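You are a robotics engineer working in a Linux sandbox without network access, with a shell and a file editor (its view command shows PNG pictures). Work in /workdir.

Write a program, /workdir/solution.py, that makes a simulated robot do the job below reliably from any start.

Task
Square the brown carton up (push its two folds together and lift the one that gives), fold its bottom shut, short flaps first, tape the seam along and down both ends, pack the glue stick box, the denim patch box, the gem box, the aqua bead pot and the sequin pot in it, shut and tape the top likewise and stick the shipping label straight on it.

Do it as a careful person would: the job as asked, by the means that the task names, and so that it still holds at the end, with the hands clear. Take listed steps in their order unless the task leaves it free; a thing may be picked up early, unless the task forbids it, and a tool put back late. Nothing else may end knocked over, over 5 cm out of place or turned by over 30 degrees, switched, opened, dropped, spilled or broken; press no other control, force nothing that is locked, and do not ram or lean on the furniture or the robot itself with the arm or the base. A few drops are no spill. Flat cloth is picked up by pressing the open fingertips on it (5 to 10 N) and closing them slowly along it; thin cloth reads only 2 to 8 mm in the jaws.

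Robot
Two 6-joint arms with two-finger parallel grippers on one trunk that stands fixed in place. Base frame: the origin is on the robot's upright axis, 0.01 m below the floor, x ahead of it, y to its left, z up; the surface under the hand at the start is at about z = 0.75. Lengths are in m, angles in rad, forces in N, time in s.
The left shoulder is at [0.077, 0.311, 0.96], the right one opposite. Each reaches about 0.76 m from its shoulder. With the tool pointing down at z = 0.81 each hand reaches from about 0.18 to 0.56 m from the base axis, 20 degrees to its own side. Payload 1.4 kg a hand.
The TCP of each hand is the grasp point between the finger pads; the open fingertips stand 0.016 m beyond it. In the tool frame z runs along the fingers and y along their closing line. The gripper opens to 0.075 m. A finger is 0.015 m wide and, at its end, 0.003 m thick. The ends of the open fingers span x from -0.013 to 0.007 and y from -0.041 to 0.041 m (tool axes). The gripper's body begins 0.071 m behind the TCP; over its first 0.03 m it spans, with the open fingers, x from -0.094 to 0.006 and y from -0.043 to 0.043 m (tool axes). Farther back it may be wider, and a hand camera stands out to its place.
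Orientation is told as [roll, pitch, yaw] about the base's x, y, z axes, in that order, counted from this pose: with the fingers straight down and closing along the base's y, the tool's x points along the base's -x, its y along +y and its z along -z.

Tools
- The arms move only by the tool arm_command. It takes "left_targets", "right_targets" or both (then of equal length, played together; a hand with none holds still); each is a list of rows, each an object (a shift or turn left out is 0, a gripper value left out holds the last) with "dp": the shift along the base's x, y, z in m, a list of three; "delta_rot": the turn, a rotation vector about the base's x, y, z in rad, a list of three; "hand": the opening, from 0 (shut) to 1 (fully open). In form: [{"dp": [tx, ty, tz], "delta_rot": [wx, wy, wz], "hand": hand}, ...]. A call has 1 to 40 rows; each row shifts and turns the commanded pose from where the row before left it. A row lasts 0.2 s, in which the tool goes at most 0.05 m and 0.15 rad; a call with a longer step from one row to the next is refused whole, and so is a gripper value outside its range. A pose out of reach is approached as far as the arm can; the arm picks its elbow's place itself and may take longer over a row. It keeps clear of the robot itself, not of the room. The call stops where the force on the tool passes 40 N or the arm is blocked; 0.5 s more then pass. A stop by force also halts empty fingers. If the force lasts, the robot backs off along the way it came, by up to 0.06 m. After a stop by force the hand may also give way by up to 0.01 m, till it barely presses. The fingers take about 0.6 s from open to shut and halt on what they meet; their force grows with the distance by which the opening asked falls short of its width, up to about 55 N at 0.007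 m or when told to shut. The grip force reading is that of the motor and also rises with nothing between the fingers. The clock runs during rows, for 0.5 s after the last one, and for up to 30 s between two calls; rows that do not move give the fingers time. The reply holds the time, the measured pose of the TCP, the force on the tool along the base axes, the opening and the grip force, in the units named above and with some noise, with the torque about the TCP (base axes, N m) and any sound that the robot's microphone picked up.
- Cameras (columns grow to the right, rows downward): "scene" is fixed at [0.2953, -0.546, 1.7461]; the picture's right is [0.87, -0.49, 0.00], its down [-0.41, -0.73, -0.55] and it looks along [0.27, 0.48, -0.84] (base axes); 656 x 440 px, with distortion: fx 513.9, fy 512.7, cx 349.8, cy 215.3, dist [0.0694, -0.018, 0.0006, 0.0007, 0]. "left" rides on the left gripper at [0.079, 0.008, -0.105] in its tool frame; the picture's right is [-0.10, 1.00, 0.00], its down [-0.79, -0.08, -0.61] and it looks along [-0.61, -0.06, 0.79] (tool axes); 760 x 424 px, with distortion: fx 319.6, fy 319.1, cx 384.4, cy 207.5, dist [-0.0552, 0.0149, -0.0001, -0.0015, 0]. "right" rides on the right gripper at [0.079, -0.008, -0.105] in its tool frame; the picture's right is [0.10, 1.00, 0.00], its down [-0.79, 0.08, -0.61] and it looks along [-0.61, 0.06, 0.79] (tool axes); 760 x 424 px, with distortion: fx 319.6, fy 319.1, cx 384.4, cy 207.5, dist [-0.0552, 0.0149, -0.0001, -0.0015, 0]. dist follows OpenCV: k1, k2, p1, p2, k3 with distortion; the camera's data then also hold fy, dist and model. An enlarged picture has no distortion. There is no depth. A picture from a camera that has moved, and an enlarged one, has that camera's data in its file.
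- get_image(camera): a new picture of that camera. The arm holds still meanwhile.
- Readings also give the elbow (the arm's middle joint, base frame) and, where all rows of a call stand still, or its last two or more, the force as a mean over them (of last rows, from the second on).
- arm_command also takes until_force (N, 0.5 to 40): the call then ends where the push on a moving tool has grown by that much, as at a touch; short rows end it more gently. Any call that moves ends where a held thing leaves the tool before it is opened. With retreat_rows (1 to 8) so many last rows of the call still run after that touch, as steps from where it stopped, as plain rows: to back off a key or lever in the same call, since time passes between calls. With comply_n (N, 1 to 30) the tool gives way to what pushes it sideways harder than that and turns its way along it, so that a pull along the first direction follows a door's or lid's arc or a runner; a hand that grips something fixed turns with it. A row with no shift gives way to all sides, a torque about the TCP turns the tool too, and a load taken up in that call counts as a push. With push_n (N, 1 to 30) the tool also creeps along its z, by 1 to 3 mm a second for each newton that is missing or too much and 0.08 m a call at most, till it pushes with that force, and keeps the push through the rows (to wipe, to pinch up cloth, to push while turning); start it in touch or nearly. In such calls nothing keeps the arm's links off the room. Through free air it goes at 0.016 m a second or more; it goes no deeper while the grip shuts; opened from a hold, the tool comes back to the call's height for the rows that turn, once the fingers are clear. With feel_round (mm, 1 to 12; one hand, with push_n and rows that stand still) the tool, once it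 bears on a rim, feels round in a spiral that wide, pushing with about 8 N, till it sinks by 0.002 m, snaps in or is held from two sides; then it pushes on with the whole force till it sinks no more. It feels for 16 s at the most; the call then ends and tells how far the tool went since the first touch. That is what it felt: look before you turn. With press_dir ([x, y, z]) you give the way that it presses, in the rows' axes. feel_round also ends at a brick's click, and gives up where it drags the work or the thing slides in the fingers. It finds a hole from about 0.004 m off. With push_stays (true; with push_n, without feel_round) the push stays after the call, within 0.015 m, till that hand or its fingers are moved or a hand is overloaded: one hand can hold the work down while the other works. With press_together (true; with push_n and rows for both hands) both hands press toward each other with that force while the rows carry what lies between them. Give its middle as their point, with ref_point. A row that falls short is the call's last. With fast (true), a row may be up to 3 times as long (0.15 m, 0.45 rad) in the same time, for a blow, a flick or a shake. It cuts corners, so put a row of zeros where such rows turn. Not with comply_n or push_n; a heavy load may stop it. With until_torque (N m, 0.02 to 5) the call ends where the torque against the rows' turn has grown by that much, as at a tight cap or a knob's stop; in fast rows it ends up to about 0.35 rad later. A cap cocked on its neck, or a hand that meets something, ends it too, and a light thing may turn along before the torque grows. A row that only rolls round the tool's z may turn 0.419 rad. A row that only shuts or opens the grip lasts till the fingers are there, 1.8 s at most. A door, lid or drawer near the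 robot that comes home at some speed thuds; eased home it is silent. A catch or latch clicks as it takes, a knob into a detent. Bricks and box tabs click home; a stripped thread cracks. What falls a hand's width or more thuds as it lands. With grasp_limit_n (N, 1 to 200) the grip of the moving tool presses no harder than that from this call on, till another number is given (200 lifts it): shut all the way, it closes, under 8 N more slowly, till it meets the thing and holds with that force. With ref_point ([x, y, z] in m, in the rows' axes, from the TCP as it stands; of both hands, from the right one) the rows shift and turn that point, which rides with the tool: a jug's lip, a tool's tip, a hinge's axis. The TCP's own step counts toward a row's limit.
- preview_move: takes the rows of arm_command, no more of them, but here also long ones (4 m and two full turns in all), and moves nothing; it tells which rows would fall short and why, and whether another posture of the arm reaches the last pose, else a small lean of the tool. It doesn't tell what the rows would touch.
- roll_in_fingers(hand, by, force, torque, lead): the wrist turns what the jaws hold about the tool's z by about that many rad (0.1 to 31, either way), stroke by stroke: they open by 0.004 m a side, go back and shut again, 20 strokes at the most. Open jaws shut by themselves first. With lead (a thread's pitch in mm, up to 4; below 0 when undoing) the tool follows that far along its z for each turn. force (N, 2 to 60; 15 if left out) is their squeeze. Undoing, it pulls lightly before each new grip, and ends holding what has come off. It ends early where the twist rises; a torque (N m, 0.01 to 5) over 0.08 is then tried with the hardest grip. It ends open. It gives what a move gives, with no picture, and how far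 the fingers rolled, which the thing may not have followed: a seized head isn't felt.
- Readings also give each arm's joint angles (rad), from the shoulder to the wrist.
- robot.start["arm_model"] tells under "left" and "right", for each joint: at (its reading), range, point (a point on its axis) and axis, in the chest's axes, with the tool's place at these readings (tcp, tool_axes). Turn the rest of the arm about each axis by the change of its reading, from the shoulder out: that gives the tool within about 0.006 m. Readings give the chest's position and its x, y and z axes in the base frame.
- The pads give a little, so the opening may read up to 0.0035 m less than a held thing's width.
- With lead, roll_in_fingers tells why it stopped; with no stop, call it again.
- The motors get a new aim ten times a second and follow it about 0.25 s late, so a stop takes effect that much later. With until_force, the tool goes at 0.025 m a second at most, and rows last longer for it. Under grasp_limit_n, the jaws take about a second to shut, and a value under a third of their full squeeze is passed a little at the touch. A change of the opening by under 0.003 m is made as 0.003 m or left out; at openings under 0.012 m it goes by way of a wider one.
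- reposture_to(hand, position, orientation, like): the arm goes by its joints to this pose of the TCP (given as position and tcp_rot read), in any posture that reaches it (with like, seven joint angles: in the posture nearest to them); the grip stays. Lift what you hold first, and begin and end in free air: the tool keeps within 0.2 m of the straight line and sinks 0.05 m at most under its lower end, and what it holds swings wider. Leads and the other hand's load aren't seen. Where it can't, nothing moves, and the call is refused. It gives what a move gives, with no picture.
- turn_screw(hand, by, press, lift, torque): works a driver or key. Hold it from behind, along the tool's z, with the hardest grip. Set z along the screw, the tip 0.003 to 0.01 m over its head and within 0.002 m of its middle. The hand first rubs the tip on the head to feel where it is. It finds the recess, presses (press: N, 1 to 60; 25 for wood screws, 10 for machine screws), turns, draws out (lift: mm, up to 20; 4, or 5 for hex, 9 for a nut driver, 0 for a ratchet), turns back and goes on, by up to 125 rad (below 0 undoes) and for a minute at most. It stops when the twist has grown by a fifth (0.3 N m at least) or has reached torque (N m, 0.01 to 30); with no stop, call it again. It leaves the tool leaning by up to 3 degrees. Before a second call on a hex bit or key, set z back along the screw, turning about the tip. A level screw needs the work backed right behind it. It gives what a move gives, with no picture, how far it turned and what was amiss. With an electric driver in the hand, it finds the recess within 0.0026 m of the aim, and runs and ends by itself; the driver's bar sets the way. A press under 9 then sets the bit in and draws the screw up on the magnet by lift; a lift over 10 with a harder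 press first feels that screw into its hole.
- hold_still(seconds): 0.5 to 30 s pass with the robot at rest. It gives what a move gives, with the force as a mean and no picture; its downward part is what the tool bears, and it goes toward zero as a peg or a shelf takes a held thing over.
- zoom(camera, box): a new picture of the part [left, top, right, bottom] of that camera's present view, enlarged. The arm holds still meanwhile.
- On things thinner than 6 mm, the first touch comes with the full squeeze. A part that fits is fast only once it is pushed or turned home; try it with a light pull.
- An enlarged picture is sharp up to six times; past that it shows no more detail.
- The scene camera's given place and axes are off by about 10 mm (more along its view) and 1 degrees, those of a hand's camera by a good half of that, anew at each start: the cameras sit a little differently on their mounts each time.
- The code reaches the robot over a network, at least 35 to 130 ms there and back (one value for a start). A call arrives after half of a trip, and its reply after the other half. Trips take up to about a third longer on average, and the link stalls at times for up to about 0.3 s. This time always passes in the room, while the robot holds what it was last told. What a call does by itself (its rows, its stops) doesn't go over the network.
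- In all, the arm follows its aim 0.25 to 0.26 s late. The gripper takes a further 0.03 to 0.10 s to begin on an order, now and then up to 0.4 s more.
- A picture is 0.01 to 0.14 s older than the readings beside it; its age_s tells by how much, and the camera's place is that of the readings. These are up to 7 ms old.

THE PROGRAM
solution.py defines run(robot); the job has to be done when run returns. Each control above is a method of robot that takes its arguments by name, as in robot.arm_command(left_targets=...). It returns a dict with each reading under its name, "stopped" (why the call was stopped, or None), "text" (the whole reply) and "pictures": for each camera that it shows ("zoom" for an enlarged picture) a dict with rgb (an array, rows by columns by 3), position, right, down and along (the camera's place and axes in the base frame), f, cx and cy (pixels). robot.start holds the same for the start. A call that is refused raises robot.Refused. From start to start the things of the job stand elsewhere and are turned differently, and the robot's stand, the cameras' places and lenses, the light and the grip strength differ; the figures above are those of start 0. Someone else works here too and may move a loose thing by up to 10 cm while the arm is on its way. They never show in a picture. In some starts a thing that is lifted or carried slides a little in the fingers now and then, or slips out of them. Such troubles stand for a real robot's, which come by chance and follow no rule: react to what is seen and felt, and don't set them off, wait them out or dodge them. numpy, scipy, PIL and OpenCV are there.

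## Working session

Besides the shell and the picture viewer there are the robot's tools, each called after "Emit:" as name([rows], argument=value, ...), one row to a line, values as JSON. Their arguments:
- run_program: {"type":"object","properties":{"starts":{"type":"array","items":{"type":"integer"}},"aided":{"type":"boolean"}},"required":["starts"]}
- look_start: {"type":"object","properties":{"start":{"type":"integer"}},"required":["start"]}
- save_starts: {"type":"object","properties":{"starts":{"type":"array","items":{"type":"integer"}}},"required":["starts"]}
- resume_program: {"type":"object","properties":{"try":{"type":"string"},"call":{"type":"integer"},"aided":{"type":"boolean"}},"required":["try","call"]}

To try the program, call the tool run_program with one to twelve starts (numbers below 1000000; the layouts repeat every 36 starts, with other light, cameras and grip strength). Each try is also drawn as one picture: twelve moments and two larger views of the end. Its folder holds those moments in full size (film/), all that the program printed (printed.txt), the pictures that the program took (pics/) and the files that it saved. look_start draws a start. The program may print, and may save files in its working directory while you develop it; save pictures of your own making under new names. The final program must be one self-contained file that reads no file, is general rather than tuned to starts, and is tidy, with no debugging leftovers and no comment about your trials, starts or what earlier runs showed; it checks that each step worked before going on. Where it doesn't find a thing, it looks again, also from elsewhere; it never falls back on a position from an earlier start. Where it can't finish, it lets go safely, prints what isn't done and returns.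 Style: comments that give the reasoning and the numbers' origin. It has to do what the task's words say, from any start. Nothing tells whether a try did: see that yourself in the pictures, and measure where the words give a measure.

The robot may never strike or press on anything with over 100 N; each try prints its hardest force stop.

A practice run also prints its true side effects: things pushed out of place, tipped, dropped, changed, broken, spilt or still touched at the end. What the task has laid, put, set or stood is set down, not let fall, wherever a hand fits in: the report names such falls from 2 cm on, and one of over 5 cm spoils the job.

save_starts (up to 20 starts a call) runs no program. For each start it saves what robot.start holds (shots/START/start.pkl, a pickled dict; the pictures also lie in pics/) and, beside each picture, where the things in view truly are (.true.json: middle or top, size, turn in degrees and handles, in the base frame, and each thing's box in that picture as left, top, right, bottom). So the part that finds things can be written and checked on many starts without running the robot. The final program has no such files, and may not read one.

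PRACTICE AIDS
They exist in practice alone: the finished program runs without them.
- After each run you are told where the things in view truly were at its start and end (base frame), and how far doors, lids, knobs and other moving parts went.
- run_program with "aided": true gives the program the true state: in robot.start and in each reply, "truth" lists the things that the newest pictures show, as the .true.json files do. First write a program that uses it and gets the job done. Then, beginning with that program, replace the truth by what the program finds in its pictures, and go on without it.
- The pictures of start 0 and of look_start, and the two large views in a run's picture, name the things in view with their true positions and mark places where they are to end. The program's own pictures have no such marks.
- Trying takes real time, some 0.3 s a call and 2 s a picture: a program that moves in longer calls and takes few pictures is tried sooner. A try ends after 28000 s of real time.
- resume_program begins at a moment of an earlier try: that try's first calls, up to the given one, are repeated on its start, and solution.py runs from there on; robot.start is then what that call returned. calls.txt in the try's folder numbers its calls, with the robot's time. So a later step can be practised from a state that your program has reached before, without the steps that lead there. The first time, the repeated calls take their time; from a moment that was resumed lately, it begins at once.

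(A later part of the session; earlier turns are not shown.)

Emit:
run_program(starts=[1,7,11,30,0,4,3,19,22,28,9,14], aided=true)

```text
start 1: the program ran to its end; ended at 818 s after 459 calls; force stops 0; side effects: order board was pushed out of place; picture: runs/066_start1/film.png
truly, at the start (base frame, m): brown carton middle [0.354, 0.058, 0.74], turned -66.0 degrees; glue stick box middle [0.521, 0.338, 0.758], turned -89.0 degrees; brown carton inside top [0.313, 0.04, 0.827], turned -66.0 degrees; denim patch box middle [0.441, 0.337, 0.757], turned -89.0 degrees; gem box middle [0.359, 0.335, 0.759], turned -89.0 degrees; aqua bead pot middle [0.281, 0.379, 0.765], turned -89.0 degrees; sequin pot middle [0.282, 0.289, 0.765], turned -89.0 degrees; shipping label middle [0.573, -0.242, 0.813], turned -111.0 degrees; brown carton left bottom flap middle [0.257, 0.054, 0.747], turned to 0.0 degrees (shut 90.0, open 0.0); brown carton front bottom flap middle [0.268, 0.02, 0.74], turned to 0.0 degrees (shut 90.0, open 0.0); brown carton left wall middle [0.339, 0.09, 0.747], turned to 2.0 degrees (shut 90.0, open 0.0); brown carton back bottom flap middle [0.335, -0.136, 0.75], turned to 0.0 degrees (shut 90.0, open 0.0); brown carton back wall middle [0.421, -0.098, 0.75], turned to 178.0 degrees (shut 90.0, open 0.0); brown carton left top flap middle [0.422, 0.126, 0.747], turned to 0.0 degrees (shut 90.0, open 0.0); brown carton right bottom flap middle [0.353, -0.166, 0.743], turned to -0.0 degrees (shut 90.0, open 0.0); brown carton front top flap middle [0.44, 0.095, 0.74], turned to 0.0 degrees (shut 90.0, open 0.0)
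truly, at the end (base frame, m): brown carton middle [0.373, -0.096, 0.875], turned -43.0 degrees; glue stick box middle [0.532, 0.409, 0.758], turned -94.0 degrees; brown carton inside top [0.432, -0.033, 0.919], turned -43.0 degrees; denim patch box middle [0.452, 0.415, 0.757], turned -94.0 degrees; gem box middle [0.371, 0.42, 0.759], turned -94.0 degrees; aqua bead pot middle [0.295, 0.467, 0.765], turned -93.0 degrees; sequin pot middle [0.29, 0.377, 0.765], turned -93.0 degrees; shipping label middle [0.573, -0.242, 0.813], turned -111.0 degrees; red tape gun middle [0.399, -0.506, 0.767], turned 40.0 degrees; order board middle [0.413, 0.421, 0.742], turned -94.0 degrees; brown carton front bottom flap middle [0.373, -0.096, 0.968], turned to 0.1 degrees (shut 90.0, open 0.0); brown carton left bottom flap middle [0.347, 0.046, 0.965], turned to 0.1 degrees (shut 90.0, open 0.0); brown carton right bottom flap middle [0.515, -0.108, 0.961], turned to 21.6 degrees (shut 90.0, open 0.0); yellow backdrop cloth middle [0.542, -0.663, 0.765], its own corners [[0.489, -0.554, 0.739], [0.549, -0.62, 0.739], [0.599, -0.722, 0.767], [0.587, -0.613, 0.755]], 18% lying open; brown carton left wall middle [0.347, 0.046, 0.875], turned to 86.3 degrees (shut 90.0, open 0.0); brown carton front top flap middle [0.374, -0.096, 0.781], turned to 1.0 degrees (shut 90.0, open 0.0)
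truly, parts that move: brown carton left bottom flap turns from 90 (shut) to 0 (open) degrees: 0 at the start, 0 to 0.1 on the way, 0.1 at the end; brown carton front bottom flap turns from 90 (shut) to 0 (open) degrees: 0 at the start, 0 to 0.2 on the way, 0.1 at the end; brown carton left wall turns from 90 (shut) to 0 (open) degrees: 2 at the start, 2 to 135 on the way, 86.3 at the end; brown carton back bottom flap turns from 90 (shut) to 0 (open) degrees: 0 at the start, -4 to 4.5 on the way, -1.4 at the end; brown carton back wall turns from 90 (shut) to 0 (open) degrees: 178 at the start, 45 to 178 on the way, 93.7 at the end; brown carton left top flap turns from 90 (shut) to 0 (open) degrees: 0 at the start, 0 to 0.2 on the way, 0.2 at the end; brown carton right bottom flap turns from 90 (shut) to 0 (open) degrees: -0 at the start, -0 to 47.7 on the way, 21.6 at the end; brown carton front top flap turns from 90 (shut) to 0 (open) degrees: 0 at the start, 0 to 2.1 on the way, 1 at the end

start 7: the program ran to its end; ended at 2205 s after 1130 calls; force stops 1, the hardest at 40 N; side effects: none; picture: runs/066_start7/film.png
truly, at the start (base frame, m): brown carton middle [0.408, 0.055, 0.739], turned -30.0 degrees; glue stick box middle [0.563, 0.292, 0.757], turned -103.0 degrees; brown carton inside top [0.385, 0.017, 0.826], turned -30.0 degrees; denim patch box middle [0.485, 0.31, 0.756], turned -103.0 degrees; gem box middle [0.405, 0.328, 0.758], turned -103.0 degrees; aqua bead pot middle [0.339, 0.389, 0.764], turned -103.0 degrees; sequin pot middle [0.319, 0.301, 0.764], turned -103.0 degrees; shipping label middle [0.624, -0.244, 0.812], turned -102.0 degrees; brown carton left bottom flap middle [0.332, -0.005, 0.746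], turned to 0.0 degrees (shut 90.0, open 0.0); brown carton front bottom flap middle [0.36, -0.026, 0.739], turned to 0.0 degrees (shut 90.0, open 0.0); brown carton left wall middle [0.378, 0.073, 0.746], turned to 2.0 degrees (shut 90.0, open 0.0); brown carton back bottom flap middle [0.507, -0.112, 0.749], turned to 0.0 degrees (shut 90.0, open 0.0); brown carton left top flap middle [0.423, 0.15, 0.746], turned to 0.0 degrees (shut 90.0, open 0.0); brown carton front top flap middle [0.456, 0.136, 0.739], turned to 0.0 degrees (shut 90.0, open 0.0); brown carton back wall middle [0.554, -0.031, 0.749], turned to 178.0 degrees (shut 90.0, open 0.0); order board middle [0.446, 0.319, 0.741], turned -103.0 degrees
truly, at the end (base frame, m): brown carton middle [0.502, 0.077, 0.789], turned -34.0 degrees; shipping label middle [0.434, -0.032, 0.842], turned -125.0 degrees; red tape gun middle [0.454, -0.386, 0.766], turned -4.0 degrees; order board middle [0.448, 0.322, 0.741], turned -102.0 degrees
truly, parts that move: brown carton left bottom flap turns from 90 (shut) to 0 (open) degrees: 0 at the start, -0.4 to 126.9 on the way, 89.7 at the end; brown carton front bottom flap turns from 90 (shut) to 0 (open) degrees: 0 at the start, -5.6 to 90.3 on the way, 90 at the end; brown carton left wall turns from 90 (shut) to 0 (open) degrees: 2 at the start, 2 to 134.6 on the way, 90.3 at the end; brown carton back bottom flap turns from 90 (shut) to 0 (open) degrees: 0 at the start, -6.7 to 90.3 on the way, 90 at the end; brown carton left top flap turns from 90 (shut) to 0 (open) degrees: 0 at the start, -52.4 to 141.4 on the way, 89.9 at the end; brown carton front top flap turns from 90 (shut) to 0 (open) degrees: 0 at the start, -8 to 90.3 on the way, 89.8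 at the end; brown carton back wall turns from 90 (shut) to 0 (open) degrees: 178 at the start, 45.4 to 178 on the way, 89.7 at the end; brown carton right bottom flap turns from 90 (shut) to 0 (open) degrees: -0 at the start, -0.1 to 144.2 on the way, 89.7 at the end

start 11: the program ran to its end; ended at 1090 s after 559 calls; force stops 0; side effects: none; picture: runs/066_start11/film.png
truly, at the start (base frame, m): brown carton middle [0.372, 0.126, 0.735], turned -84.0 degrees; glue stick box middle [0.218, 0.349, 0.753], turned 96.0 degrees; brown carton inside top [0.328, 0.121, 0.821], turned -84.0 degrees; denim patch box middle [0.297, 0.358, 0.752], turned 96.0 degrees; gem box middle [0.379, 0.367, 0.754], turned 96.0 degrees; aqua bead pot middle [0.461, 0.331, 0.76], turned 96.0 degrees; sequin pot middle [0.451, 0.421, 0.76], turned 96.0 degrees; shipping label middle [0.61, -0.197, 0.808], turned -84.0 degrees; brown carton back bottom flap middle [0.296, -0.053, 0.744], turned to 0.0 degrees (shut 90.0, open 0.0); brown carton back wall middle [0.39, -0.043, 0.744], turned to 178.0 degrees (shut 90.0, open 0.0); brown carton front bottom flap middle [0.279, 0.116, 0.735], turned to 0.0 degrees (shut 90.0, open 0.0); brown carton left bottom flap middle [0.279, 0.152, 0.742], turned to 0.0 degrees (shut 90.0, open 0.0); brown carton left wall middle [0.369, 0.161, 0.742], turned to 2.0 degrees (shut 90.0, open 0.0); order board middle [0.337, 0.362, 0.737], turned 96.0 degrees; brown carton back top flap middle [0.483, -0.034, 0.744], turned to 0.0 degrees (shut 90.0, open 0.0); brown carton front top flap middle [0.465, 0.135, 0.735], turned to 0.0 degrees (shut 90.0, open 0.0)
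truly, at the end (base frame, m): brown carton middle [0.362, -0.056, 0.785], turned 130.0 degrees; glue stick box middle [0.218, 0.349, 0.753], turned 96.0 degrees; brown carton inside top [0.428, 0.0, 0.741], turned 130.0 degrees; denim patch box middle [0.297, 0.358, 0.752], turned 96.0 degrees; gem box middle [0.379, 0.367, 0.754], turned 96.0 degrees; aqua bead pot middle [0.461, 0.331, 0.76], turned 96.0 degrees; sequin pot middle [0.475, -0.005, 0.759], turned 94.0 degrees; shipping label middle [0.61, -0.197, 0.808], turned -84.0 degrees; red tape gun middle [0.405, -0.516, 0.762], turned 38.0 degrees; order board middle [0.337, 0.362, 0.737], turned 96.0 degrees; denim shorts middle [0.49, 0.639, 0.766], its own corners (two of the hem, then the upper outer ends) [[0.484, 0.593, 0.734], [0.612, 0.615, 0.734], [0.6, 0.719, 0.738], [0.45, 0.729, 0.735]], the middle of its top edge [0.563, 0.667, 0.734], 18% lying open; brown carton right top flap middle [0.339, 0.106, 0.871], turned to -25.0 degrees (shut 90.0, open 0.0); brown carton front top flap middle [0.363, -0.056, 0.879], turned to 1.2 degrees (shut 90.0, open 0.0); brown carton right wall middle [0.35, 0.092, 0.785], turned to 91.0 degrees (shut 90.0, open 0.0)
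truly, parts that move: brown carton back bottom flap turns from 90 (shut) to 0 (open) degrees: 0 at the start, -8.3 to 90.3 on the way, 90.1 at the end; brown carton back wall turns from 90 (shut) to 0 (open) degrees: 178 at the start, 45 to 178 on the way, 89 at the end; brown carton front bottom flap turns from 90 (shut) to 0 (open) degrees: 0 at the start, -1.4 to 90.3 on the way, 90.2 at the end; brown carton left bottom flap turns from 90 (shut) to 0 (open) degrees: 0 at the start, -0.1 to 143.1 on the way, 89.9 at the end; brown carton left wall turns from 90 (shut) to 0 (open) degrees: 2 at the start, 2 to 135 on the way, 91 at the end; brown carton back top flap turns from 90 (shut) to 0 (open) degrees: 0 at the start, -1.9 to 6.5 on the way, 1.1 at the end; brown carton front top flap turns from 90 (shut) to 0 (open) degrees: 0 at the start, -1.5 to 2.7 on the way, 1.2 at the end; brown carton left top flap turns from 90 (shut) to 0 (open) degrees: 0 at the start, -52.5 to 4.7 on the way, -24.7 at the end

start 30: the program ran to its end; ended at 1149 s after 697 calls; force stops 0; side effects: none; picture: runs/066_start30/film.png
truly, at the start (base frame, m): brown carton middle [0.351, -0.066, 0.743], turned -59.0 degrees; glue stick box middle [0.5, 0.222, 0.761], turned -91.0 degrees; brown carton inside top [0.313, -0.089, 0.829], turned -59.0 degrees; denim patch box middle [0.42, 0.223, 0.76], turned -91.0 degrees; gem box middle [0.338, 0.223, 0.762], turned -91.0 degrees; aqua bead pot middle [0.26, 0.269, 0.768], turned -91.0 degrees; sequin pot middle [0.26, 0.179, 0.768], turned -91.0 degrees; shipping label middle [0.551, -0.37, 0.816], turned -102.0 degrees; red tape gun middle [0.334, -0.448, 0.77], turned -5.0 degrees; order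 board middle [0.38, 0.223, 0.745], turned -91.0 degrees; brown carton right bottom flap middle [0.379, -0.288, 0.746], turned to -0.0 degrees (shut 90.0, open 0.0); brown carton back bottom flap middle [0.358, -0.26, 0.752], turned to 0.0 degrees (shut 90.0, open 0.0); brown carton left top flap middle [0.411, 0.01, 0.75], turned to 0.0 degrees (shut 90.0, open 0.0); brown carton left wall middle [0.333, -0.036, 0.75], turned to 2.0 degrees (shut 90.0, open 0.0); brown carton front top flap middle [0.432, -0.018, 0.743], turned to 0.0 degrees (shut 90.0, open 0.0); brown carton back wall middle [0.438, -0.212, 0.752], turned to 178.0 degrees (shut 90.0, open 0.0)
truly, at the end (base frame, m): glue stick box middle [0.502, 0.223, 0.761], turned -89.0 degrees; brown carton inside top [0.422, -0.034, 0.829], turned -82.0 degrees; denim patch box middle [0.422, 0.221, 0.76], turned -89.0 degrees; gem box middle [0.34, 0.219, 0.762], turned -89.0 degrees; aqua bead pot middle [0.261, 0.262, 0.768], turned -89.0 degrees; sequin pot middle [0.263, 0.172, 0.768], turned -89.0 degrees; shipping label middle [0.551, -0.373, 0.816], turned -101.0 degrees; red tape gun middle [0.374, -0.61, 0.77], turned -120.0 degrees; brown carton right bottom flap middle [0.408, -0.243, 0.746], turned to 0.3 degrees (shut 90.0, open 0.0); order board middle [0.382, 0.22, 0.745], turned -89.0 degrees; brown carton back bottom flap middle [0.399, -0.209, 0.752], turned to -0.0 degrees (shut 90.0, open 0.0); label feeder middle [0.577, -0.378, 0.778], turned -101.0 degrees; denim shorts middle [0.593, 0.457, 0.774], its own corners (two of the hem, then the upper outer ends) [[0.578, 0.413, 0.742], [0.708, 0.411, 0.742], [0.716, 0.515, 0.746], [0.571, 0.553, 0.743]], the middle of its top edge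 [0.67, 0.471, 0.742], 18% lying open; brown carton right wall middle [0.497, -0.23, 0.746], turned to 2.0 degrees (shut 90.0, open 0.0); brown carton back wall middle [0.491, -0.195, 0.752], turned to 178.0 degrees (shut 90.0, open 0.0)
truly, parts that move: brown carton right bottom flap turns from 90 (shut) to 0 (open) degrees: -0 at the start, -0.1 to 0.7 on the way, 0.3 at the end; brown carton back bottom flap turns from 90 (shut) to 0 (open) degrees: 0 at the start, -0.4 to 0.4 on the way, -0 at the end; brown carton left top flap turns from 90 (shut) to 0 (open) degrees: 0 at the start, 0 to 0.2 on the way, 0.2 at the end; brown carton left wall turns from 90 (shut) to 0 (open) degrees: 2 at the start, 2 to 2.1 on the way, 2 at the end; brown carton front top flap turns from 90 (shut) to 0 (open) degrees: 0 at the start, 0 to 0 on the way, 0 at the end; brown carton back wall turns from 90 (shut) to 0 (open) degrees: 178 at the start, 177.9 to 178 on the way, 178 at the end; brown carton front bottom flap turns from 90 (shut) to 0 (open) degrees: 0 at the start, 0 to 0.3 on the way, 0.3 at the end; brown carton left bottom flap turns from 90 (shut) to 0 (open) degrees: 0 at the start, 0 to 0.1 on the way, 0.1 at the end

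start 0: the program ran to its end; ended at 1645 s after 877 calls; force stops 0; side effects: order board was pushed out of place; picture: runs/066_start0/film.png
truly, at the start (base frame, m): brown carton middle [0.478, -0.066, 0.751], turned -73.0 degrees; glue stick box middle [0.406, 0.19, 0.77], turned 91.0 degrees; brown carton inside top [0.435, -0.079, 0.838], turned -73.0 degrees; denim patch box middle [0.486, 0.192, 0.769], turned 91.0 degrees; gem box middle [0.568, 0.193, 0.771], turned 91.0 degrees; aqua bead pot middle [0.647, 0.149, 0.777], turned 91.0 degrees; sequin pot middle [0.645, 0.239, 0.777], turned 91.0 degrees; shipping label middle [0.696, -0.415, 0.825], turned -90.0 degrees; red tape gun middle [0.478, -0.47, 0.779], turned -10.0 degrees; brown carton right bottom flap middle [0.453, -0.288, 0.754], turned to -0.0 degrees (shut 90.0, open 0.0); brown carton back bottom flap middle [0.439, -0.256, 0.761], turned to 0.0 degrees (shut 90.0, open 0.0); brown carton back wall middle [0.528, -0.228, 0.761], turned to 178.0 degrees (shut 90.0, open 0.0); brown carton front bottom flap middle [0.388, -0.094, 0.751], turned to 0.0 degrees (shut 90.0, open 0.0)
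truly, at the end (base frame, m): brown carton middle [0.526, 0.036, 0.802], turned -32.0 degrees; denim patch box middle [0.448, 0.023, 0.768], turned 140.0 degrees; gem box middle [0.514, -0.113, 0.77], turned 144.0 degrees; aqua bead pot middle [0.577, -0.06, 0.776], turned 41.0 degrees; sequin pot middle [0.518, -0.021, 0.775], turned 95.0 degrees; shipping label middle [0.696, -0.415, 0.825], turned -90.0 degrees; red tape gun middle [0.348, -0.654, 0.779], turned -142.0 degrees; brown carton back top flap middle [0.427, -0.107, 0.896], turned to 0.2 degrees (shut 90.0, open 0.0); brown carton back wall middle [0.427, -0.107, 0.802], turned to 87.9 degrees (shut 90.0, open 0.0)
truly, parts that move: brown carton right bottom flap turns from 90 (shut) to 0 (open) degrees: -0 at the start, -0 to 142 on the way, 89.7 at the end; brown carton back bottom flap turns from 90 (shut) to 0 (open) degrees: 0 at the start, -1.9 to 90.3 on the way, 90 at the end; brown carton back wall turns from 90 (shut) to 0 (open) degrees: 178 at the start, 46.2 to 178 on the way, 87.9 at the end; brown carton front bottom flap turns from 90 (shut) to 0 (open) degrees: 0 at the start, -1.5 to 90.6 on the way, 90 at the end; brown carton left bottom flap turns from 90 (shut) to 0 (open) degrees: 0 at the start, -4.8 to 163.1 on the way, 89.7 at the end; brown carton left wall turns from 90 (shut) to 0 (open) degrees: 2 at the start, 2 to 133.8 on the way, 92.1 at the end; brown carton left top flap turns from 90 (shut) to 0 (open) degrees: 0 at the start, -54 to 124.3 on the way, 80.9 at the end; brown carton front top flap turns from 90 (shut) to 0 (open) degrees: 0 at the start, -5.4 to 29.2 on the way, 13.8 at the end

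start 4: the program ran to its end; ended at 959 s after 478 calls; force stops 0; side effects: order carton left is still touched; picture: runs/066_start4/film.png
truly, at the start (base frame, m): brown carton middle [0.529, -0.127, 0.751], turned -90.0 degrees; glue stick box middle [0.679, 0.164, 0.769], turned -87.0 degrees; brown carton inside top [0.485, -0.127, 0.838], turned -90.0 degrees; denim patch box middle [0.599, 0.16, 0.768], turned -87.0 degrees; gem box middle [0.517, 0.155, 0.77], turned -87.0 degrees; aqua bead pot middle [0.437, 0.195, 0.776], turned -87.0 degrees; sequin pot middle [0.442, 0.105, 0.776], turned -87.0 degrees; shipping label middle [0.76, -0.427, 0.824], turned -99.0 degrees; brown carton front bottom flap middle [0.436, -0.127, 0.751], turned to 0.0 degrees (shut 90.0, open 0.0); brown carton left bottom flap middle [0.439, -0.092, 0.758], turned to 0.0 degrees (shut 90.0, open 0.0); brown carton back bottom flap middle [0.436, -0.297, 0.761], turned to 0.0 degrees (shut 90.0, open 0.0); brown carton right bottom flap middle [0.44, -0.332, 0.754], turned to -0.0 degrees (shut 90.0, open 0.0); brown carton left wall middle [0.529, -0.092, 0.758], turned to 2.0 degrees (shut 90.0, open 0.0); brown carton back wall middle [0.53, -0.297, 0.761], turned to 178.0 degrees (shut 90.0, open 0.0); brown carton left top flap middle [0.619, -0.091, 0.758], turned to 0.0 degrees (shut 90.0, open 0.0); brown carton front top flap middle [0.623, -0.126, 0.751], turned to 0.0 degrees (shut 90.0, open 0.0)
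truly, at the end (base frame, m): brown carton middle [0.287, 0.015, 0.861], turned 3.0 degrees; glue stick box middle [0.679, 0.164, 0.769], turned -87.0 degrees; brown carton inside top [0.259, 0.103, 0.894], turned 3.0 degrees; denim patch box middle [0.599, 0.16, 0.768], turned -87.0 degrees; gem box middle [0.518, 0.155, 0.77], turned -87.0 degrees; sequin pot middle [0.47, 0.163, 0.776], turned -126.0 degrees; shipping label middle [0.76, -0.427, 0.824], turned -99.0 degrees; red tape gun middle [0.414, -0.565, 0.778], turned 29.0 degrees; brown carton back bottom flap middle [0.257, 0.146, 0.899], turned to 89.6 degrees (shut 90.0, open 0.0); brown carton right bottom flap middle [0.321, 0.106, 0.944], turned to 89.7 degrees (shut 90.0, open 0.0); brown carton right wall middle [0.384, 0.106, 0.932], turned to 88.8 degrees (shut 90.0, open 0.0); brown carton front bottom flap middle [0.255, 0.059, 0.901], turned to 89.5 degrees (shut 90.0, open 0.0); brown carton right top flap middle [0.438, 0.104, 0.861], turned to 0.0 degrees (shut 90.0, open 0.0)
truly, parts that move: brown carton front bottom flap turns from 90 (shut) to 0 (open) degrees: 0 at the start, -1.5 to 90.3 on the way, 89.5 at the end; brown carton left bottom flap turns from 90 (shut) to 0 (open) degrees: 0 at the start, -2.3 to 127.6 on the way, 89.7 at the end; brown carton back bottom flap turns from 90 (shut) to 0 (open) degrees: 0 at the start, -4 to 90.3 on the way, 89.6 at the end; brown carton right bottom flap turns from 90 (shut) to 0 (open) degrees: -0 at the start, -0.4 to 144.2 on the way, 89.7 at the end; brown carton left wall turns from 90 (shut) to 0 (open) degrees: 2 at the start, 2 to 133.6 on the way, 88.8 at the end; brown carton back wall turns from 90 (shut) to 0 (open) degrees: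 178 at the start, 46.4 to 178 on the way, 91.2 at the end; brown carton left top flap turns from 90 (shut) to 0 (open) degrees: 0 at the start, 0 to 1.4 on the way, 1.2 at the end; brown carton front top flap turns from 90 (shut) to 0 (open) degrees: 0 at the start, -2.7 to 6.7 on the way, -0.5 at the end

start 3: the program ran to its end; ended at 2086 s after 1047 calls; force stops 0; side effects: none; picture: runs/066_start3/film.png
truly, at the start (base frame, m): brown carton middle [0.378, -0.121, 0.747], turned -98.0 degrees; glue stick box middle [0.629, 0.154, 0.766], turned -100.0 degrees; brown carton inside top [0.334, -0.114, 0.834], turned -98.0 degrees; denim patch box middle [0.55, 0.168, 0.765], turned -100.0 degrees; gem box middle [0.469, 0.183, 0.767], turned -100.0 degrees; aqua bead pot middle [0.4, 0.24, 0.773], turned -100.0 degrees; sequin pot middle [0.385, 0.152, 0.773], turned -100.0 degrees; shipping label middle [0.591, -0.394, 0.821], turned -90.0 degrees; brown carton left bottom flap middle [0.295, -0.073, 0.754], turned to 0.0 degrees (shut 90.0, open 0.0); brown carton front bottom flap middle [0.286, -0.107, 0.747], turned to 0.0 degrees (shut 90.0, open 0.0); brown carton left wall middle [0.384, -0.086, 0.754], turned to 2.0 degrees (shut 90.0, open 0.0); brown carton back bottom flap middle [0.261, -0.275, 0.757], turned to 0.0 degrees (shut 90.0, open 0.0); brown carton back wall middle [0.354, -0.289, 0.757], turned to 178.0 degrees (shut 90.0, open 0.0); brown carton left top flap middle [0.473, -0.099, 0.754], turned to 0.0 degrees (shut 90.0, open 0.0); brown carton front top flap middle [0.471, -0.134, 0.747], turned to 0.0 degrees (shut 90.0, open 0.0); brown carton back top flap middle [0.446, -0.302, 0.757], turned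 to 0.0 degrees (shut 90.0, open 0.0)
truly, at the end (base frame, m): brown carton middle [0.38, -0.132, 0.798], turned 134.0 degrees; shipping label middle [0.477, -0.038, 0.851], turned -136.0 degrees; red tape gun middle [0.401, -0.516, 0.775], turned -2.0 degrees; brown carton front top flap middle [0.411, -0.102, 0.849], turned to 90.1 degrees (shut 90.0, open 0.0); label feeder middle [0.617, -0.394, 0.783], turned -90.0 degrees; brown carton left top flap middle [0.498, -0.129, 0.845], turned to 89.8 degrees (shut 90.0, open 0.0)
truly, parts that move: brown carton left bottom flap turns from 90 (shut) to 0 (open) degrees: 0 at the start, 0 to 140.6 on the way, 89.7 at the end; brown carton front bottom flap turns from 90 (shut) to 0 (open) degrees: 0 at the start, -1.7 to 90.3 on the way, 90 at the end; brown carton left wall turns from 90 (shut) to 0 (open) degrees: 2 at the start, 2 to 135 on the way, 90.4 at the end; brown carton back bottom flap turns from 90 (shut) to 0 (open) degrees: 0 at the start, -10.5 to 90.3 on the way, 90 at the end; brown carton back wall turns from 90 (shut) to 0 (open) degrees: 178 at the start, 45 to 178 on the way, 89.6 at the end; brown carton left top flap turns from 90 (shut) to 0 (open) degrees: 0 at the start, -52.2 to 127.9 on the way, 89.8 at the end; brown carton front top flap turns from 90 (shut) to 0 (open) degrees: 0 at the start, -23 to 90.3 on the way, 90.1 at the end; brown carton back top flap turns from 90 (shut) to 0 (open) degrees: 0 at the start, -20.9 to 90.3 on the way, 90.1 at the end

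start 19: the program ran to its end; ended at 2004 s after 1020 calls; force stops 0; side effects: none; picture: runs/066_start19/film.png
truly, at the start (base frame, m): brown carton middle [0.491, 0.066, 0.748], turned -68.0 degrees; glue stick box middle [0.636, 0.333, 0.766], turned -88.0 degrees; brown carton inside top [0.45, 0.049, 0.834], turned -68.0 degrees; denim patch box middle [0.556, 0.331, 0.765], turned -88.0 degrees; gem box middle [0.474, 0.328, 0.767], turned -88.0 degrees; aqua bead pot middle [0.395, 0.371, 0.773], turned -88.0 degrees; sequin pot middle [0.398, 0.281, 0.773], turned -88.0 degrees; shipping label middle [0.709, -0.255, 0.821], turned -96.0 degrees; brown carton front bottom flap middle [0.404, 0.031, 0.748], turned to 0.0 degrees (shut 90.0, open 0.0); brown carton left bottom flap middle [0.395, 0.066, 0.754], turned to 0.0 degrees (shut 90.0, open 0.0); brown carton back bottom flap middle [0.466, -0.127, 0.757], turned to 0.0 degrees (shut 90.0, open 0.0); brown carton right bottom flap middle [0.483, -0.158, 0.751], turned to -0.0 degrees (shut 90.0, open 0.0); brown carton left wall middle [0.478, 0.099, 0.754], turned to 2.0 degrees (shut 90.0, open 0.0); brown carton back wall middle [0.553, -0.092, 0.757], turned to 178.0 degrees (shut 90.0, open 0.0); brown carton right wall middle [0.566, -0.125, 0.751], turned to 2.0 degrees (shut 90.0, open 0.0); brown carton left top flap middle [0.562, 0.131, 0.754], turned to 0.0 degrees (shut 90.0, open 0.0)
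truly, at the end (base frame, m): brown carton middle [0.563, -0.046, 0.798], turned -69.0 degrees; shipping label middle [0.438, -0.096, 0.851], turned -159.0 degrees; red tape gun middle [0.482, -0.35, 0.775], turned 3.0 degrees; order board middle [0.516, 0.33, 0.75], turned -88.0 degrees; brown carton right top flap middle [0.511, -0.15, 0.845], turned to 89.8 degrees (shut 90.0, open 0.0); brown carton right wall middle [0.526, -0.191, 0.798], turned to 89.9 degrees (shut 90.0, open 0.0); brown carton back wall middle [0.401, -0.108, 0.798], turned to 90.1 degrees (shut 90.0, open 0.0); brown carton back top flap middle [0.442, -0.092, 0.849], turned to 90.1 degrees (shut 90.0, open 0.0)
truly, parts that move: brown carton front bottom flap turns from 90 (shut) to 0 (open) degrees: 0 at the start, -2.9 to 90.3 on the way, 90 at the end; brown carton left bottom flap turns from 90 (shut) to 0 (open) degrees: 0 at the start, -0.7 to 121.1 on the way, 89.7 at the end; brown carton back bottom flap turns from 90 (shut) to 0 (open) degrees: 0 at the start, -10.7 to 90.3 on the way, 90 at the end; brown carton right bottom flap turns from 90 (shut) to 0 (open) degrees: -0 at the start, -0.5 to 130.4 on the way, 89.7 at the end; brown carton left wall turns from 90 (shut) to 0 (open) degrees: 2 at the start, 2 to 133.5 on the way, 89.9 at the end; brown carton back wall turns from 90 (shut) to 0 (open) degrees: 178 at the start, 46.5 to 178 on the way, 90.1 at the end; brown carton right wall turns from 90 (shut) to 0 (open) degrees: 2 at the start, 2 to 133.5 on the way, 89.9 at the end; brown carton left top flap turns from 90 (shut) to 0 (open) degrees: 0 at the start, -53.8 to 141.3 on the way, 89.8 at the end

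start 22: the program ran to its end; ended at 1318 s after 676 calls; force stops 0; side effects: order beads was dropped, not set down; aqua bead pot was let fall 13 cm into its place; picture: runs/066_start22/film.png
truly, at the start (base frame, m): brown carton middle [0.445, 0.067, 0.739], turned -88.0 degrees; glue stick box middle [0.582, 0.352, 0.757], turned -90.0 degrees; brown carton inside top [0.401, 0.065, 0.826], turned -88.0 degrees; denim patch box middle [0.502, 0.352, 0.756], turned -90.0 degrees; gem box middle [0.42, 0.351, 0.758], turned -90.0 degrees; aqua bead pot middle [0.342, 0.396, 0.764], turned -90.0 degrees; sequin pot middle [0.343, 0.306, 0.764], turned -90.0 degrees; shipping label middle [0.676, -0.252, 0.812], turned -88.0 degrees; brown carton front bottom flap middle [0.351, 0.063, 0.739], turned to 0.0 degrees (shut 90.0, open 0.0); brown carton back bottom flap middle [0.358, -0.106, 0.749], turned to 0.0 degrees (shut 90.0, open 0.0); brown carton left bottom flap middle [0.354, 0.099, 0.746], turned to 0.0 degrees (shut 90.0, open 0.0); brown carton right bottom flap middle [0.363, -0.141, 0.742], turned to -0.0 degrees (shut 90.0, open 0.0); brown carton back wall middle [0.452, -0.103, 0.749], turned to 178.0 degrees (shut 90.0, open 0.0); brown carton left wall middle [0.444, 0.102, 0.746], turned to 2.0 degrees (shut 90.0, open 0.0); brown carton right wall middle [0.453, -0.138, 0.742], turned to 2.0 degrees (shut 90.0, open 0.0); brown carton front top flap middle [0.539, 0.07, 0.739], turned to 0.0 degrees (shut 90.0, open 0.0)
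truly, at the end (base frame, m): brown carton middle [0.495, 0.058, 0.79], turned -51.0 degrees; denim patch box middle [0.42, 0.071, 0.755], turned -49.0 degrees; aqua bead pot middle [0.503, 0.194, 0.756], turned 179.0 degrees; shipping label middle [0.676, -0.252, 0.812], turned -88.0 degrees; red tape gun middle [0.375, -0.624, 0.766], turned -121.0 degrees; order board middle [0.462, 0.351, 0.741], turned -90.0 degrees; brown carton left top flap middle [0.338, 0.112, 0.876], turned to -24.9 degrees (shut 90.0, open 0.0); brown carton left wall middle [0.349, 0.098, 0.79], turned to 90.9 degrees (shut 90.0, open 0.0); brown carton back top flap middle [0.36, -0.049, 0.884], turned to 1.3 degrees (shut 90.0, open 0.0)
truly, parts that move: brown carton front bottom flap turns from 90 (shut) to 0 (open) degrees: 0 at the start, -4 to 90.3 on the way, 90.1 at the end; brown carton back bottom flap turns from 90 (shut) to 0 (open) degrees: 0 at the start, -7.8 to 90.3 on the way, 90.1 at the end; brown carton left bottom flap turns from 90 (shut) to 0 (open) degrees: 0 at the start, -1.8 to 126 on the way, 89.8 at the end; brown carton right bottom flap turns from 90 (shut) to 0 (open) degrees: -0 at the start, -1 to 146.1 on the way, 89.8 at the end; brown carton back wall turns from 90 (shut) to 0 (open) degrees: 178 at the start, 45 to 178 on the way, 89.1 at the end; brown carton left wall turns from 90 (shut) to 0 (open) degrees: 2 at the start, 2 to 135 on the way, 90.9 at the end; brown carton right wall turns from 90 (shut) to 0 (open) degrees: 2 at the start, 2 to 135 on the way, 90.9 at the end; brown carton front top flap turns from 90 (shut) to 0 (open) degrees: 0 at the start, -7.1 to 8.9 on the way, 0.5 at the end

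start 28: the program ran to its end; ended at 1912 s after 974 calls; force stops 0; side effects: none; picture: runs/066_start28/film.png
truly, at the start (base frame, m): brown carton middle [0.493, 0.022, 0.75], turned -91.0 degrees; glue stick box middle [0.617, 0.331, 0.768], turned -80.0 degrees; brown carton inside top [0.449, 0.023, 0.836], turned -91.0 degrees; denim patch box middle [0.538, 0.317, 0.767], turned -80.0 degrees; gem box middle [0.458, 0.303, 0.769], turned -80.0 degrees; aqua bead pot middle [0.373, 0.334, 0.775], turned -80.0 degrees; sequin pot middle [0.389, 0.245, 0.775], turned -80.0 degrees; shipping label middle [0.673, -0.267, 0.823], turned -87.0 degrees; brown carton back bottom flap middle [0.396, -0.145, 0.76], turned to 0.0 degrees (shut 90.0, open 0.0); brown carton front bottom flap middle [0.4, 0.024, 0.75], turned to 0.0 degrees (shut 90.0, open 0.0); brown carton right bottom flap middle [0.399, -0.181, 0.753], turned to -0.0 degrees (shut 90.0, open 0.0); brown carton left bottom flap middle [0.404, 0.059, 0.757], turned to 0.0 degrees (shut 90.0, open 0.0); brown carton back wall middle [0.49, -0.147, 0.76], turned to 178.0 degrees (shut 90.0, open 0.0); brown carton right wall middle [0.489, -0.183, 0.753], turned to 2.0 degrees (shut 90.0, open 0.0); brown carton left wall middle [0.494, 0.057, 0.757], turned to 2.0 degrees (shut 90.0, open 0.0); brown carton back top flap middle [0.583, -0.15, 0.76], turned to 0.0 degrees (shut 90.0, open 0.0)
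truly, at the end (base frame, m): brown carton middle [0.388, -0.079, 0.8], turned 148.0 degrees; shipping label middle [0.461, 0.031, 0.853], turned -121.0 degrees; red tape gun middle [0.456, -0.37, 0.777], turned 5.0 degrees; order board middle [0.499, 0.31, 0.752], turned -80.0 degrees
truly, parts that move: brown carton back bottom flap turns from 90 (shut) to 0 (open) degrees: 0 at the start, -8.4 to 90.3 on the way, 90 at the end; brown carton front bottom flap turns from 90 (shut) to 0 (open) degrees: 0 at the start, -1.5 to 90.3 on the way, 90 at the end; brown carton right bottom flap turns from 90 (shut) to 0 (open) degrees: -0 at the start, -1.8 to 126.4 on the way, 89.7 at the end; brown carton left bottom flap turns from 90 (shut) to 0 (open) degrees: 0 at the start, 0 to 148.7 on the way, 89.7 at the end; brown carton back wall turns from 90 (shut) to 0 (open) degrees: 178 at the start, 45 to 178 on the way, 89.4 at the end; brown carton right wall turns from 90 (shut) to 0 (open) degrees: 2 at the start, 2 to 135 on the way, 90.6 at the end; brown carton left wall turns from 90 (shut) to 0 (open) degrees: 2 at the start, 2 to 135 on the way, 90.6 at the end; brown carton back top flap turns from 90 (shut) to 0 (open) degrees: 0 at the start, -7.8 to 90.3 on the way, 90.2 at the end

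start 9: the program ran to its end; ended at 283 s after 162 calls; force stops 0; side effects: none; picture: runs/066_start9/film.png
truly, at the start (base frame, m): brown carton middle [0.42, 0.048, 0.733], turned -110.0 degrees; glue stick box middle [0.445, 0.298, 0.751], turned 94.0 degrees; brown carton inside top [0.379, 0.063, 0.82], turned -110.0 degrees; denim patch box middle [0.525, 0.303, 0.75], turned 94.0 degrees; gem box middle [0.607, 0.308, 0.752], turned 94.0 degrees; aqua bead pot middle [0.688, 0.268, 0.758], turned 94.0 degrees; sequin pot middle [0.682, 0.358, 0.758], turned 94.0 degrees; shipping label middle [0.556, -0.303, 0.806], turned -103.0 degrees; brown carton back bottom flap middle [0.273, -0.079, 0.743], turned to 0.0 degrees (shut 90.0, open 0.0); brown carton right bottom flap middle [0.265, -0.113, 0.736], turned to -0.0 degrees (shut 90.0, open 0.0); brown carton back wall middle [0.361, -0.111, 0.743], turned to 178.0 degrees (shut 90.0, open 0.0); brown carton right wall middle [0.349, -0.145, 0.736], turned to 2.0 degrees (shut 90.0, open 0.0); brown carton front bottom flap middle [0.332, 0.08, 0.733], turned to 0.0 degrees (shut 90.0, open 0.0); brown carton left bottom flap middle [0.348, 0.112, 0.74], turned to 0.0 degrees (shut 90.0, open 0.0); brown carton left wall middle [0.433, 0.081, 0.74], turned to 2.0 degrees (shut 90.0, open 0.0); brown carton back top flap middle [0.449, -0.144, 0.743], turned to 0.0 degrees (shut 90.0, open 0.0)
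truly, at the end (base frame, m): brown carton middle [0.428, 0.07, 0.733], turned -108.0 degrees; glue stick box middle [0.445, 0.298, 0.751], turned 94.0 degrees; brown carton inside top [0.385, 0.083, 0.82], turned -108.0 degrees; denim patch box middle [0.525, 0.303, 0.75], turned 94.0 degrees; gem box middle [0.607, 0.308, 0.752], turned 94.0 degrees; aqua bead pot middle [0.688, 0.268, 0.758], turned 94.0 degrees; sequin pot middle [0.682, 0.358, 0.758], turned 94.0 degrees; shipping label middle [0.556, -0.303, 0.806], turned -103.0 degrees; red tape gun middle [0.374, -0.628, 0.76], turned -121.0 degrees; label feeder middle [0.582, -0.309, 0.769], turned -103.0 degrees; yellow backdrop cloth middle [0.529, -0.687, 0.758], its own corners [[0.477, -0.577, 0.732], [0.536, -0.644, 0.732], [0.584, -0.747, 0.76], [0.574, -0.638, 0.748]], 18% lying open; brown carton left bottom flap middle [0.353, 0.131, 0.74], turned to 0.0 degrees (shut 90.0, open 0.0)
truly, parts that move: brown carton back bottom flap turns from 90 (shut) to 0 (open) degrees: 0 at the start, 0 to 0 on the way, 0 at the end; brown carton right bottom flap turns from 90 (shut) to 0 (open) degrees: -0 at the start, -0 to -0 on the way, -0 at the end; brown carton back wall turns from 90 (shut) to 0 (open) degrees: 178 at the start, 177.8 to 178 on the way, 178 at the end; brown carton right wall turns from 90 (shut) to 0 (open) degrees: 2 at the start, 2 to 2.2 on the way, 2 at the end; brown carton front bottom flap turns from 90 (shut) to 0 (open) degrees: 0 at the start, 0 to 0.1 on the way, 0.1 at the end; brown carton left bottom flap turns from 90 (shut) to 0 (open) degrees: 0 at the start, 0 to 0 on the way, 0 at the end; brown carton left wall turns from 90 (shut) to 0 (open) degrees: 2 at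 the start, 2 to 2.2 on the way, 2 at the end; brown carton back top flap turns from 90 (shut) to 0 (open) degrees: 0 at the start, 0 to 0 on the way, 0 at the end

start 14: the program ran to its end; ended at 1333 s after 705 calls; force stops 0; side effects: none; picture: runs/066_start14/film.png
truly, at the start (base frame, m): brown carton middle [0.422, 0.011, 0.748], turned -104.0 degrees; glue stick box middle [0.433, 0.254, 0.767], turned 94.0 degrees; brown carton inside top [0.379, 0.022, 0.835], turned -104.0 degrees; denim patch box middle [0.513, 0.26, 0.766], turned 94.0 degrees; gem box middle [0.595, 0.266, 0.768], turned 94.0 degrees; aqua bead pot middle [0.676, 0.227, 0.774], turned 94.0 degrees; sequin pot middle [0.669, 0.317, 0.774], turned 94.0 degrees; shipping label middle [0.64, -0.319, 0.822], turned -93.0 degrees; brown carton back bottom flap middle [0.291, -0.132, 0.758], turned to 0.0 degrees (shut 90.0, open 0.0); brown carton front bottom flap middle [0.331, 0.033, 0.748], turned to 0.0 degrees (shut 90.0, open 0.0); brown carton left bottom flap middle [0.343, 0.067, 0.755], turned to 0.0 degrees (shut 90.0, open 0.0); brown carton right bottom flap middle [0.286, -0.167, 0.751], turned to -0.0 degrees (shut 90.0, open 0.0); brown carton back wall middle [0.382, -0.154, 0.758], turned to 178.0 degrees (shut 90.0, open 0.0); brown carton left wall middle [0.431, 0.045, 0.755], turned to 2.0 degrees (shut 90.0, open 0.0); brown carton back top flap middle [0.473, -0.176, 0.758], turned to 0.0 degrees (shut 90.0, open 0.0); brown carton front top flap middle [0.514, -0.011, 0.748], turned to 0.0 degrees (shut 90.0, open 0.0)
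truly, at the end (base frame, m): brown carton middle [0.349, -0.061, 0.799], turned 120.0 degrees; denim patch box middle [0.428, 0.049, 0.765], turned 120.0 degrees; aqua bead pot middle [0.502, -0.082, 0.773], turned 15.0 degrees; sequin pot middle [0.621, 0.284, 0.778], turned 97.0 degrees; shipping label middle [0.64, -0.319, 0.822], turned -93.0 degrees; red tape gun middle [0.386, -0.62, 0.776], turned -113.0 degrees; brown carton right top flap middle [0.357, 0.1, 0.886], turned to -22.2 degrees (shut 90.0, open 0.0); brown carton left top flap middle [0.494, -0.142, 0.885], turned to -24.5 degrees (shut 90.0, open 0.0); brown carton front top flap middle [0.35, -0.061, 0.893], turned to 1.1 degrees (shut 90.0, open 0.0); order board middle [0.553, 0.263, 0.751], turned 94.0 degrees; denim shorts middle [0.633, 0.513, 0.78], its own corners (two of the hem, then the upper outer ends) [[0.621, 0.468, 0.748], [0.751, 0.474, 0.748], [0.752, 0.578, 0.752], [0.604, 0.607, 0.749]], the middle of its top edge [0.709, 0.532, 0.748], 18% lying open; brown carton right wall middle [0.365, 0.086, 0.799], turned to 91.4 degrees (shut 90.0, open 0.0)
truly, parts that move: brown carton back bottom flap turns from 90 (shut) to 0 (open) degrees: 0 at the start, -9.6 to 90.3 on the way, 90.1 at the end; brown carton front bottom flap turns from 90 (shut) to 0 (open) degrees: 0 at the start, -1.6 to 90.3 on the way, 90.1 at the end; brown carton left bottom flap turns from 90 (shut) to 0 (open) degrees: 0 at the start, 0 to 144.7 on the way, 89.8 at the end; brown carton right bottom flap turns from 90 (shut) to 0 (open) degrees: -0 at the start, -2.1 to 126.7 on the way, 89.8 at the end; brown carton back wall turns from 90 (shut) to 0 (open) degrees: 178 at the start, 45 to 178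 on the way, 88.6 at the end; brown carton left wall turns from 90 (shut) to 0 (open) degrees: 2 at the start, 2 to 135 on the way, 91.4 at the end; brown carton back top flap turns from 90 (shut) to 0 (open) degrees: 0 at the start, -4.7 to 4.6 on the way, 1.5 at the end; brown carton front top flap turns from 90 (shut) to 0 (open) degrees: 0 at the start, -1.1 to 3.6 on the way, 1.1 at the end
```

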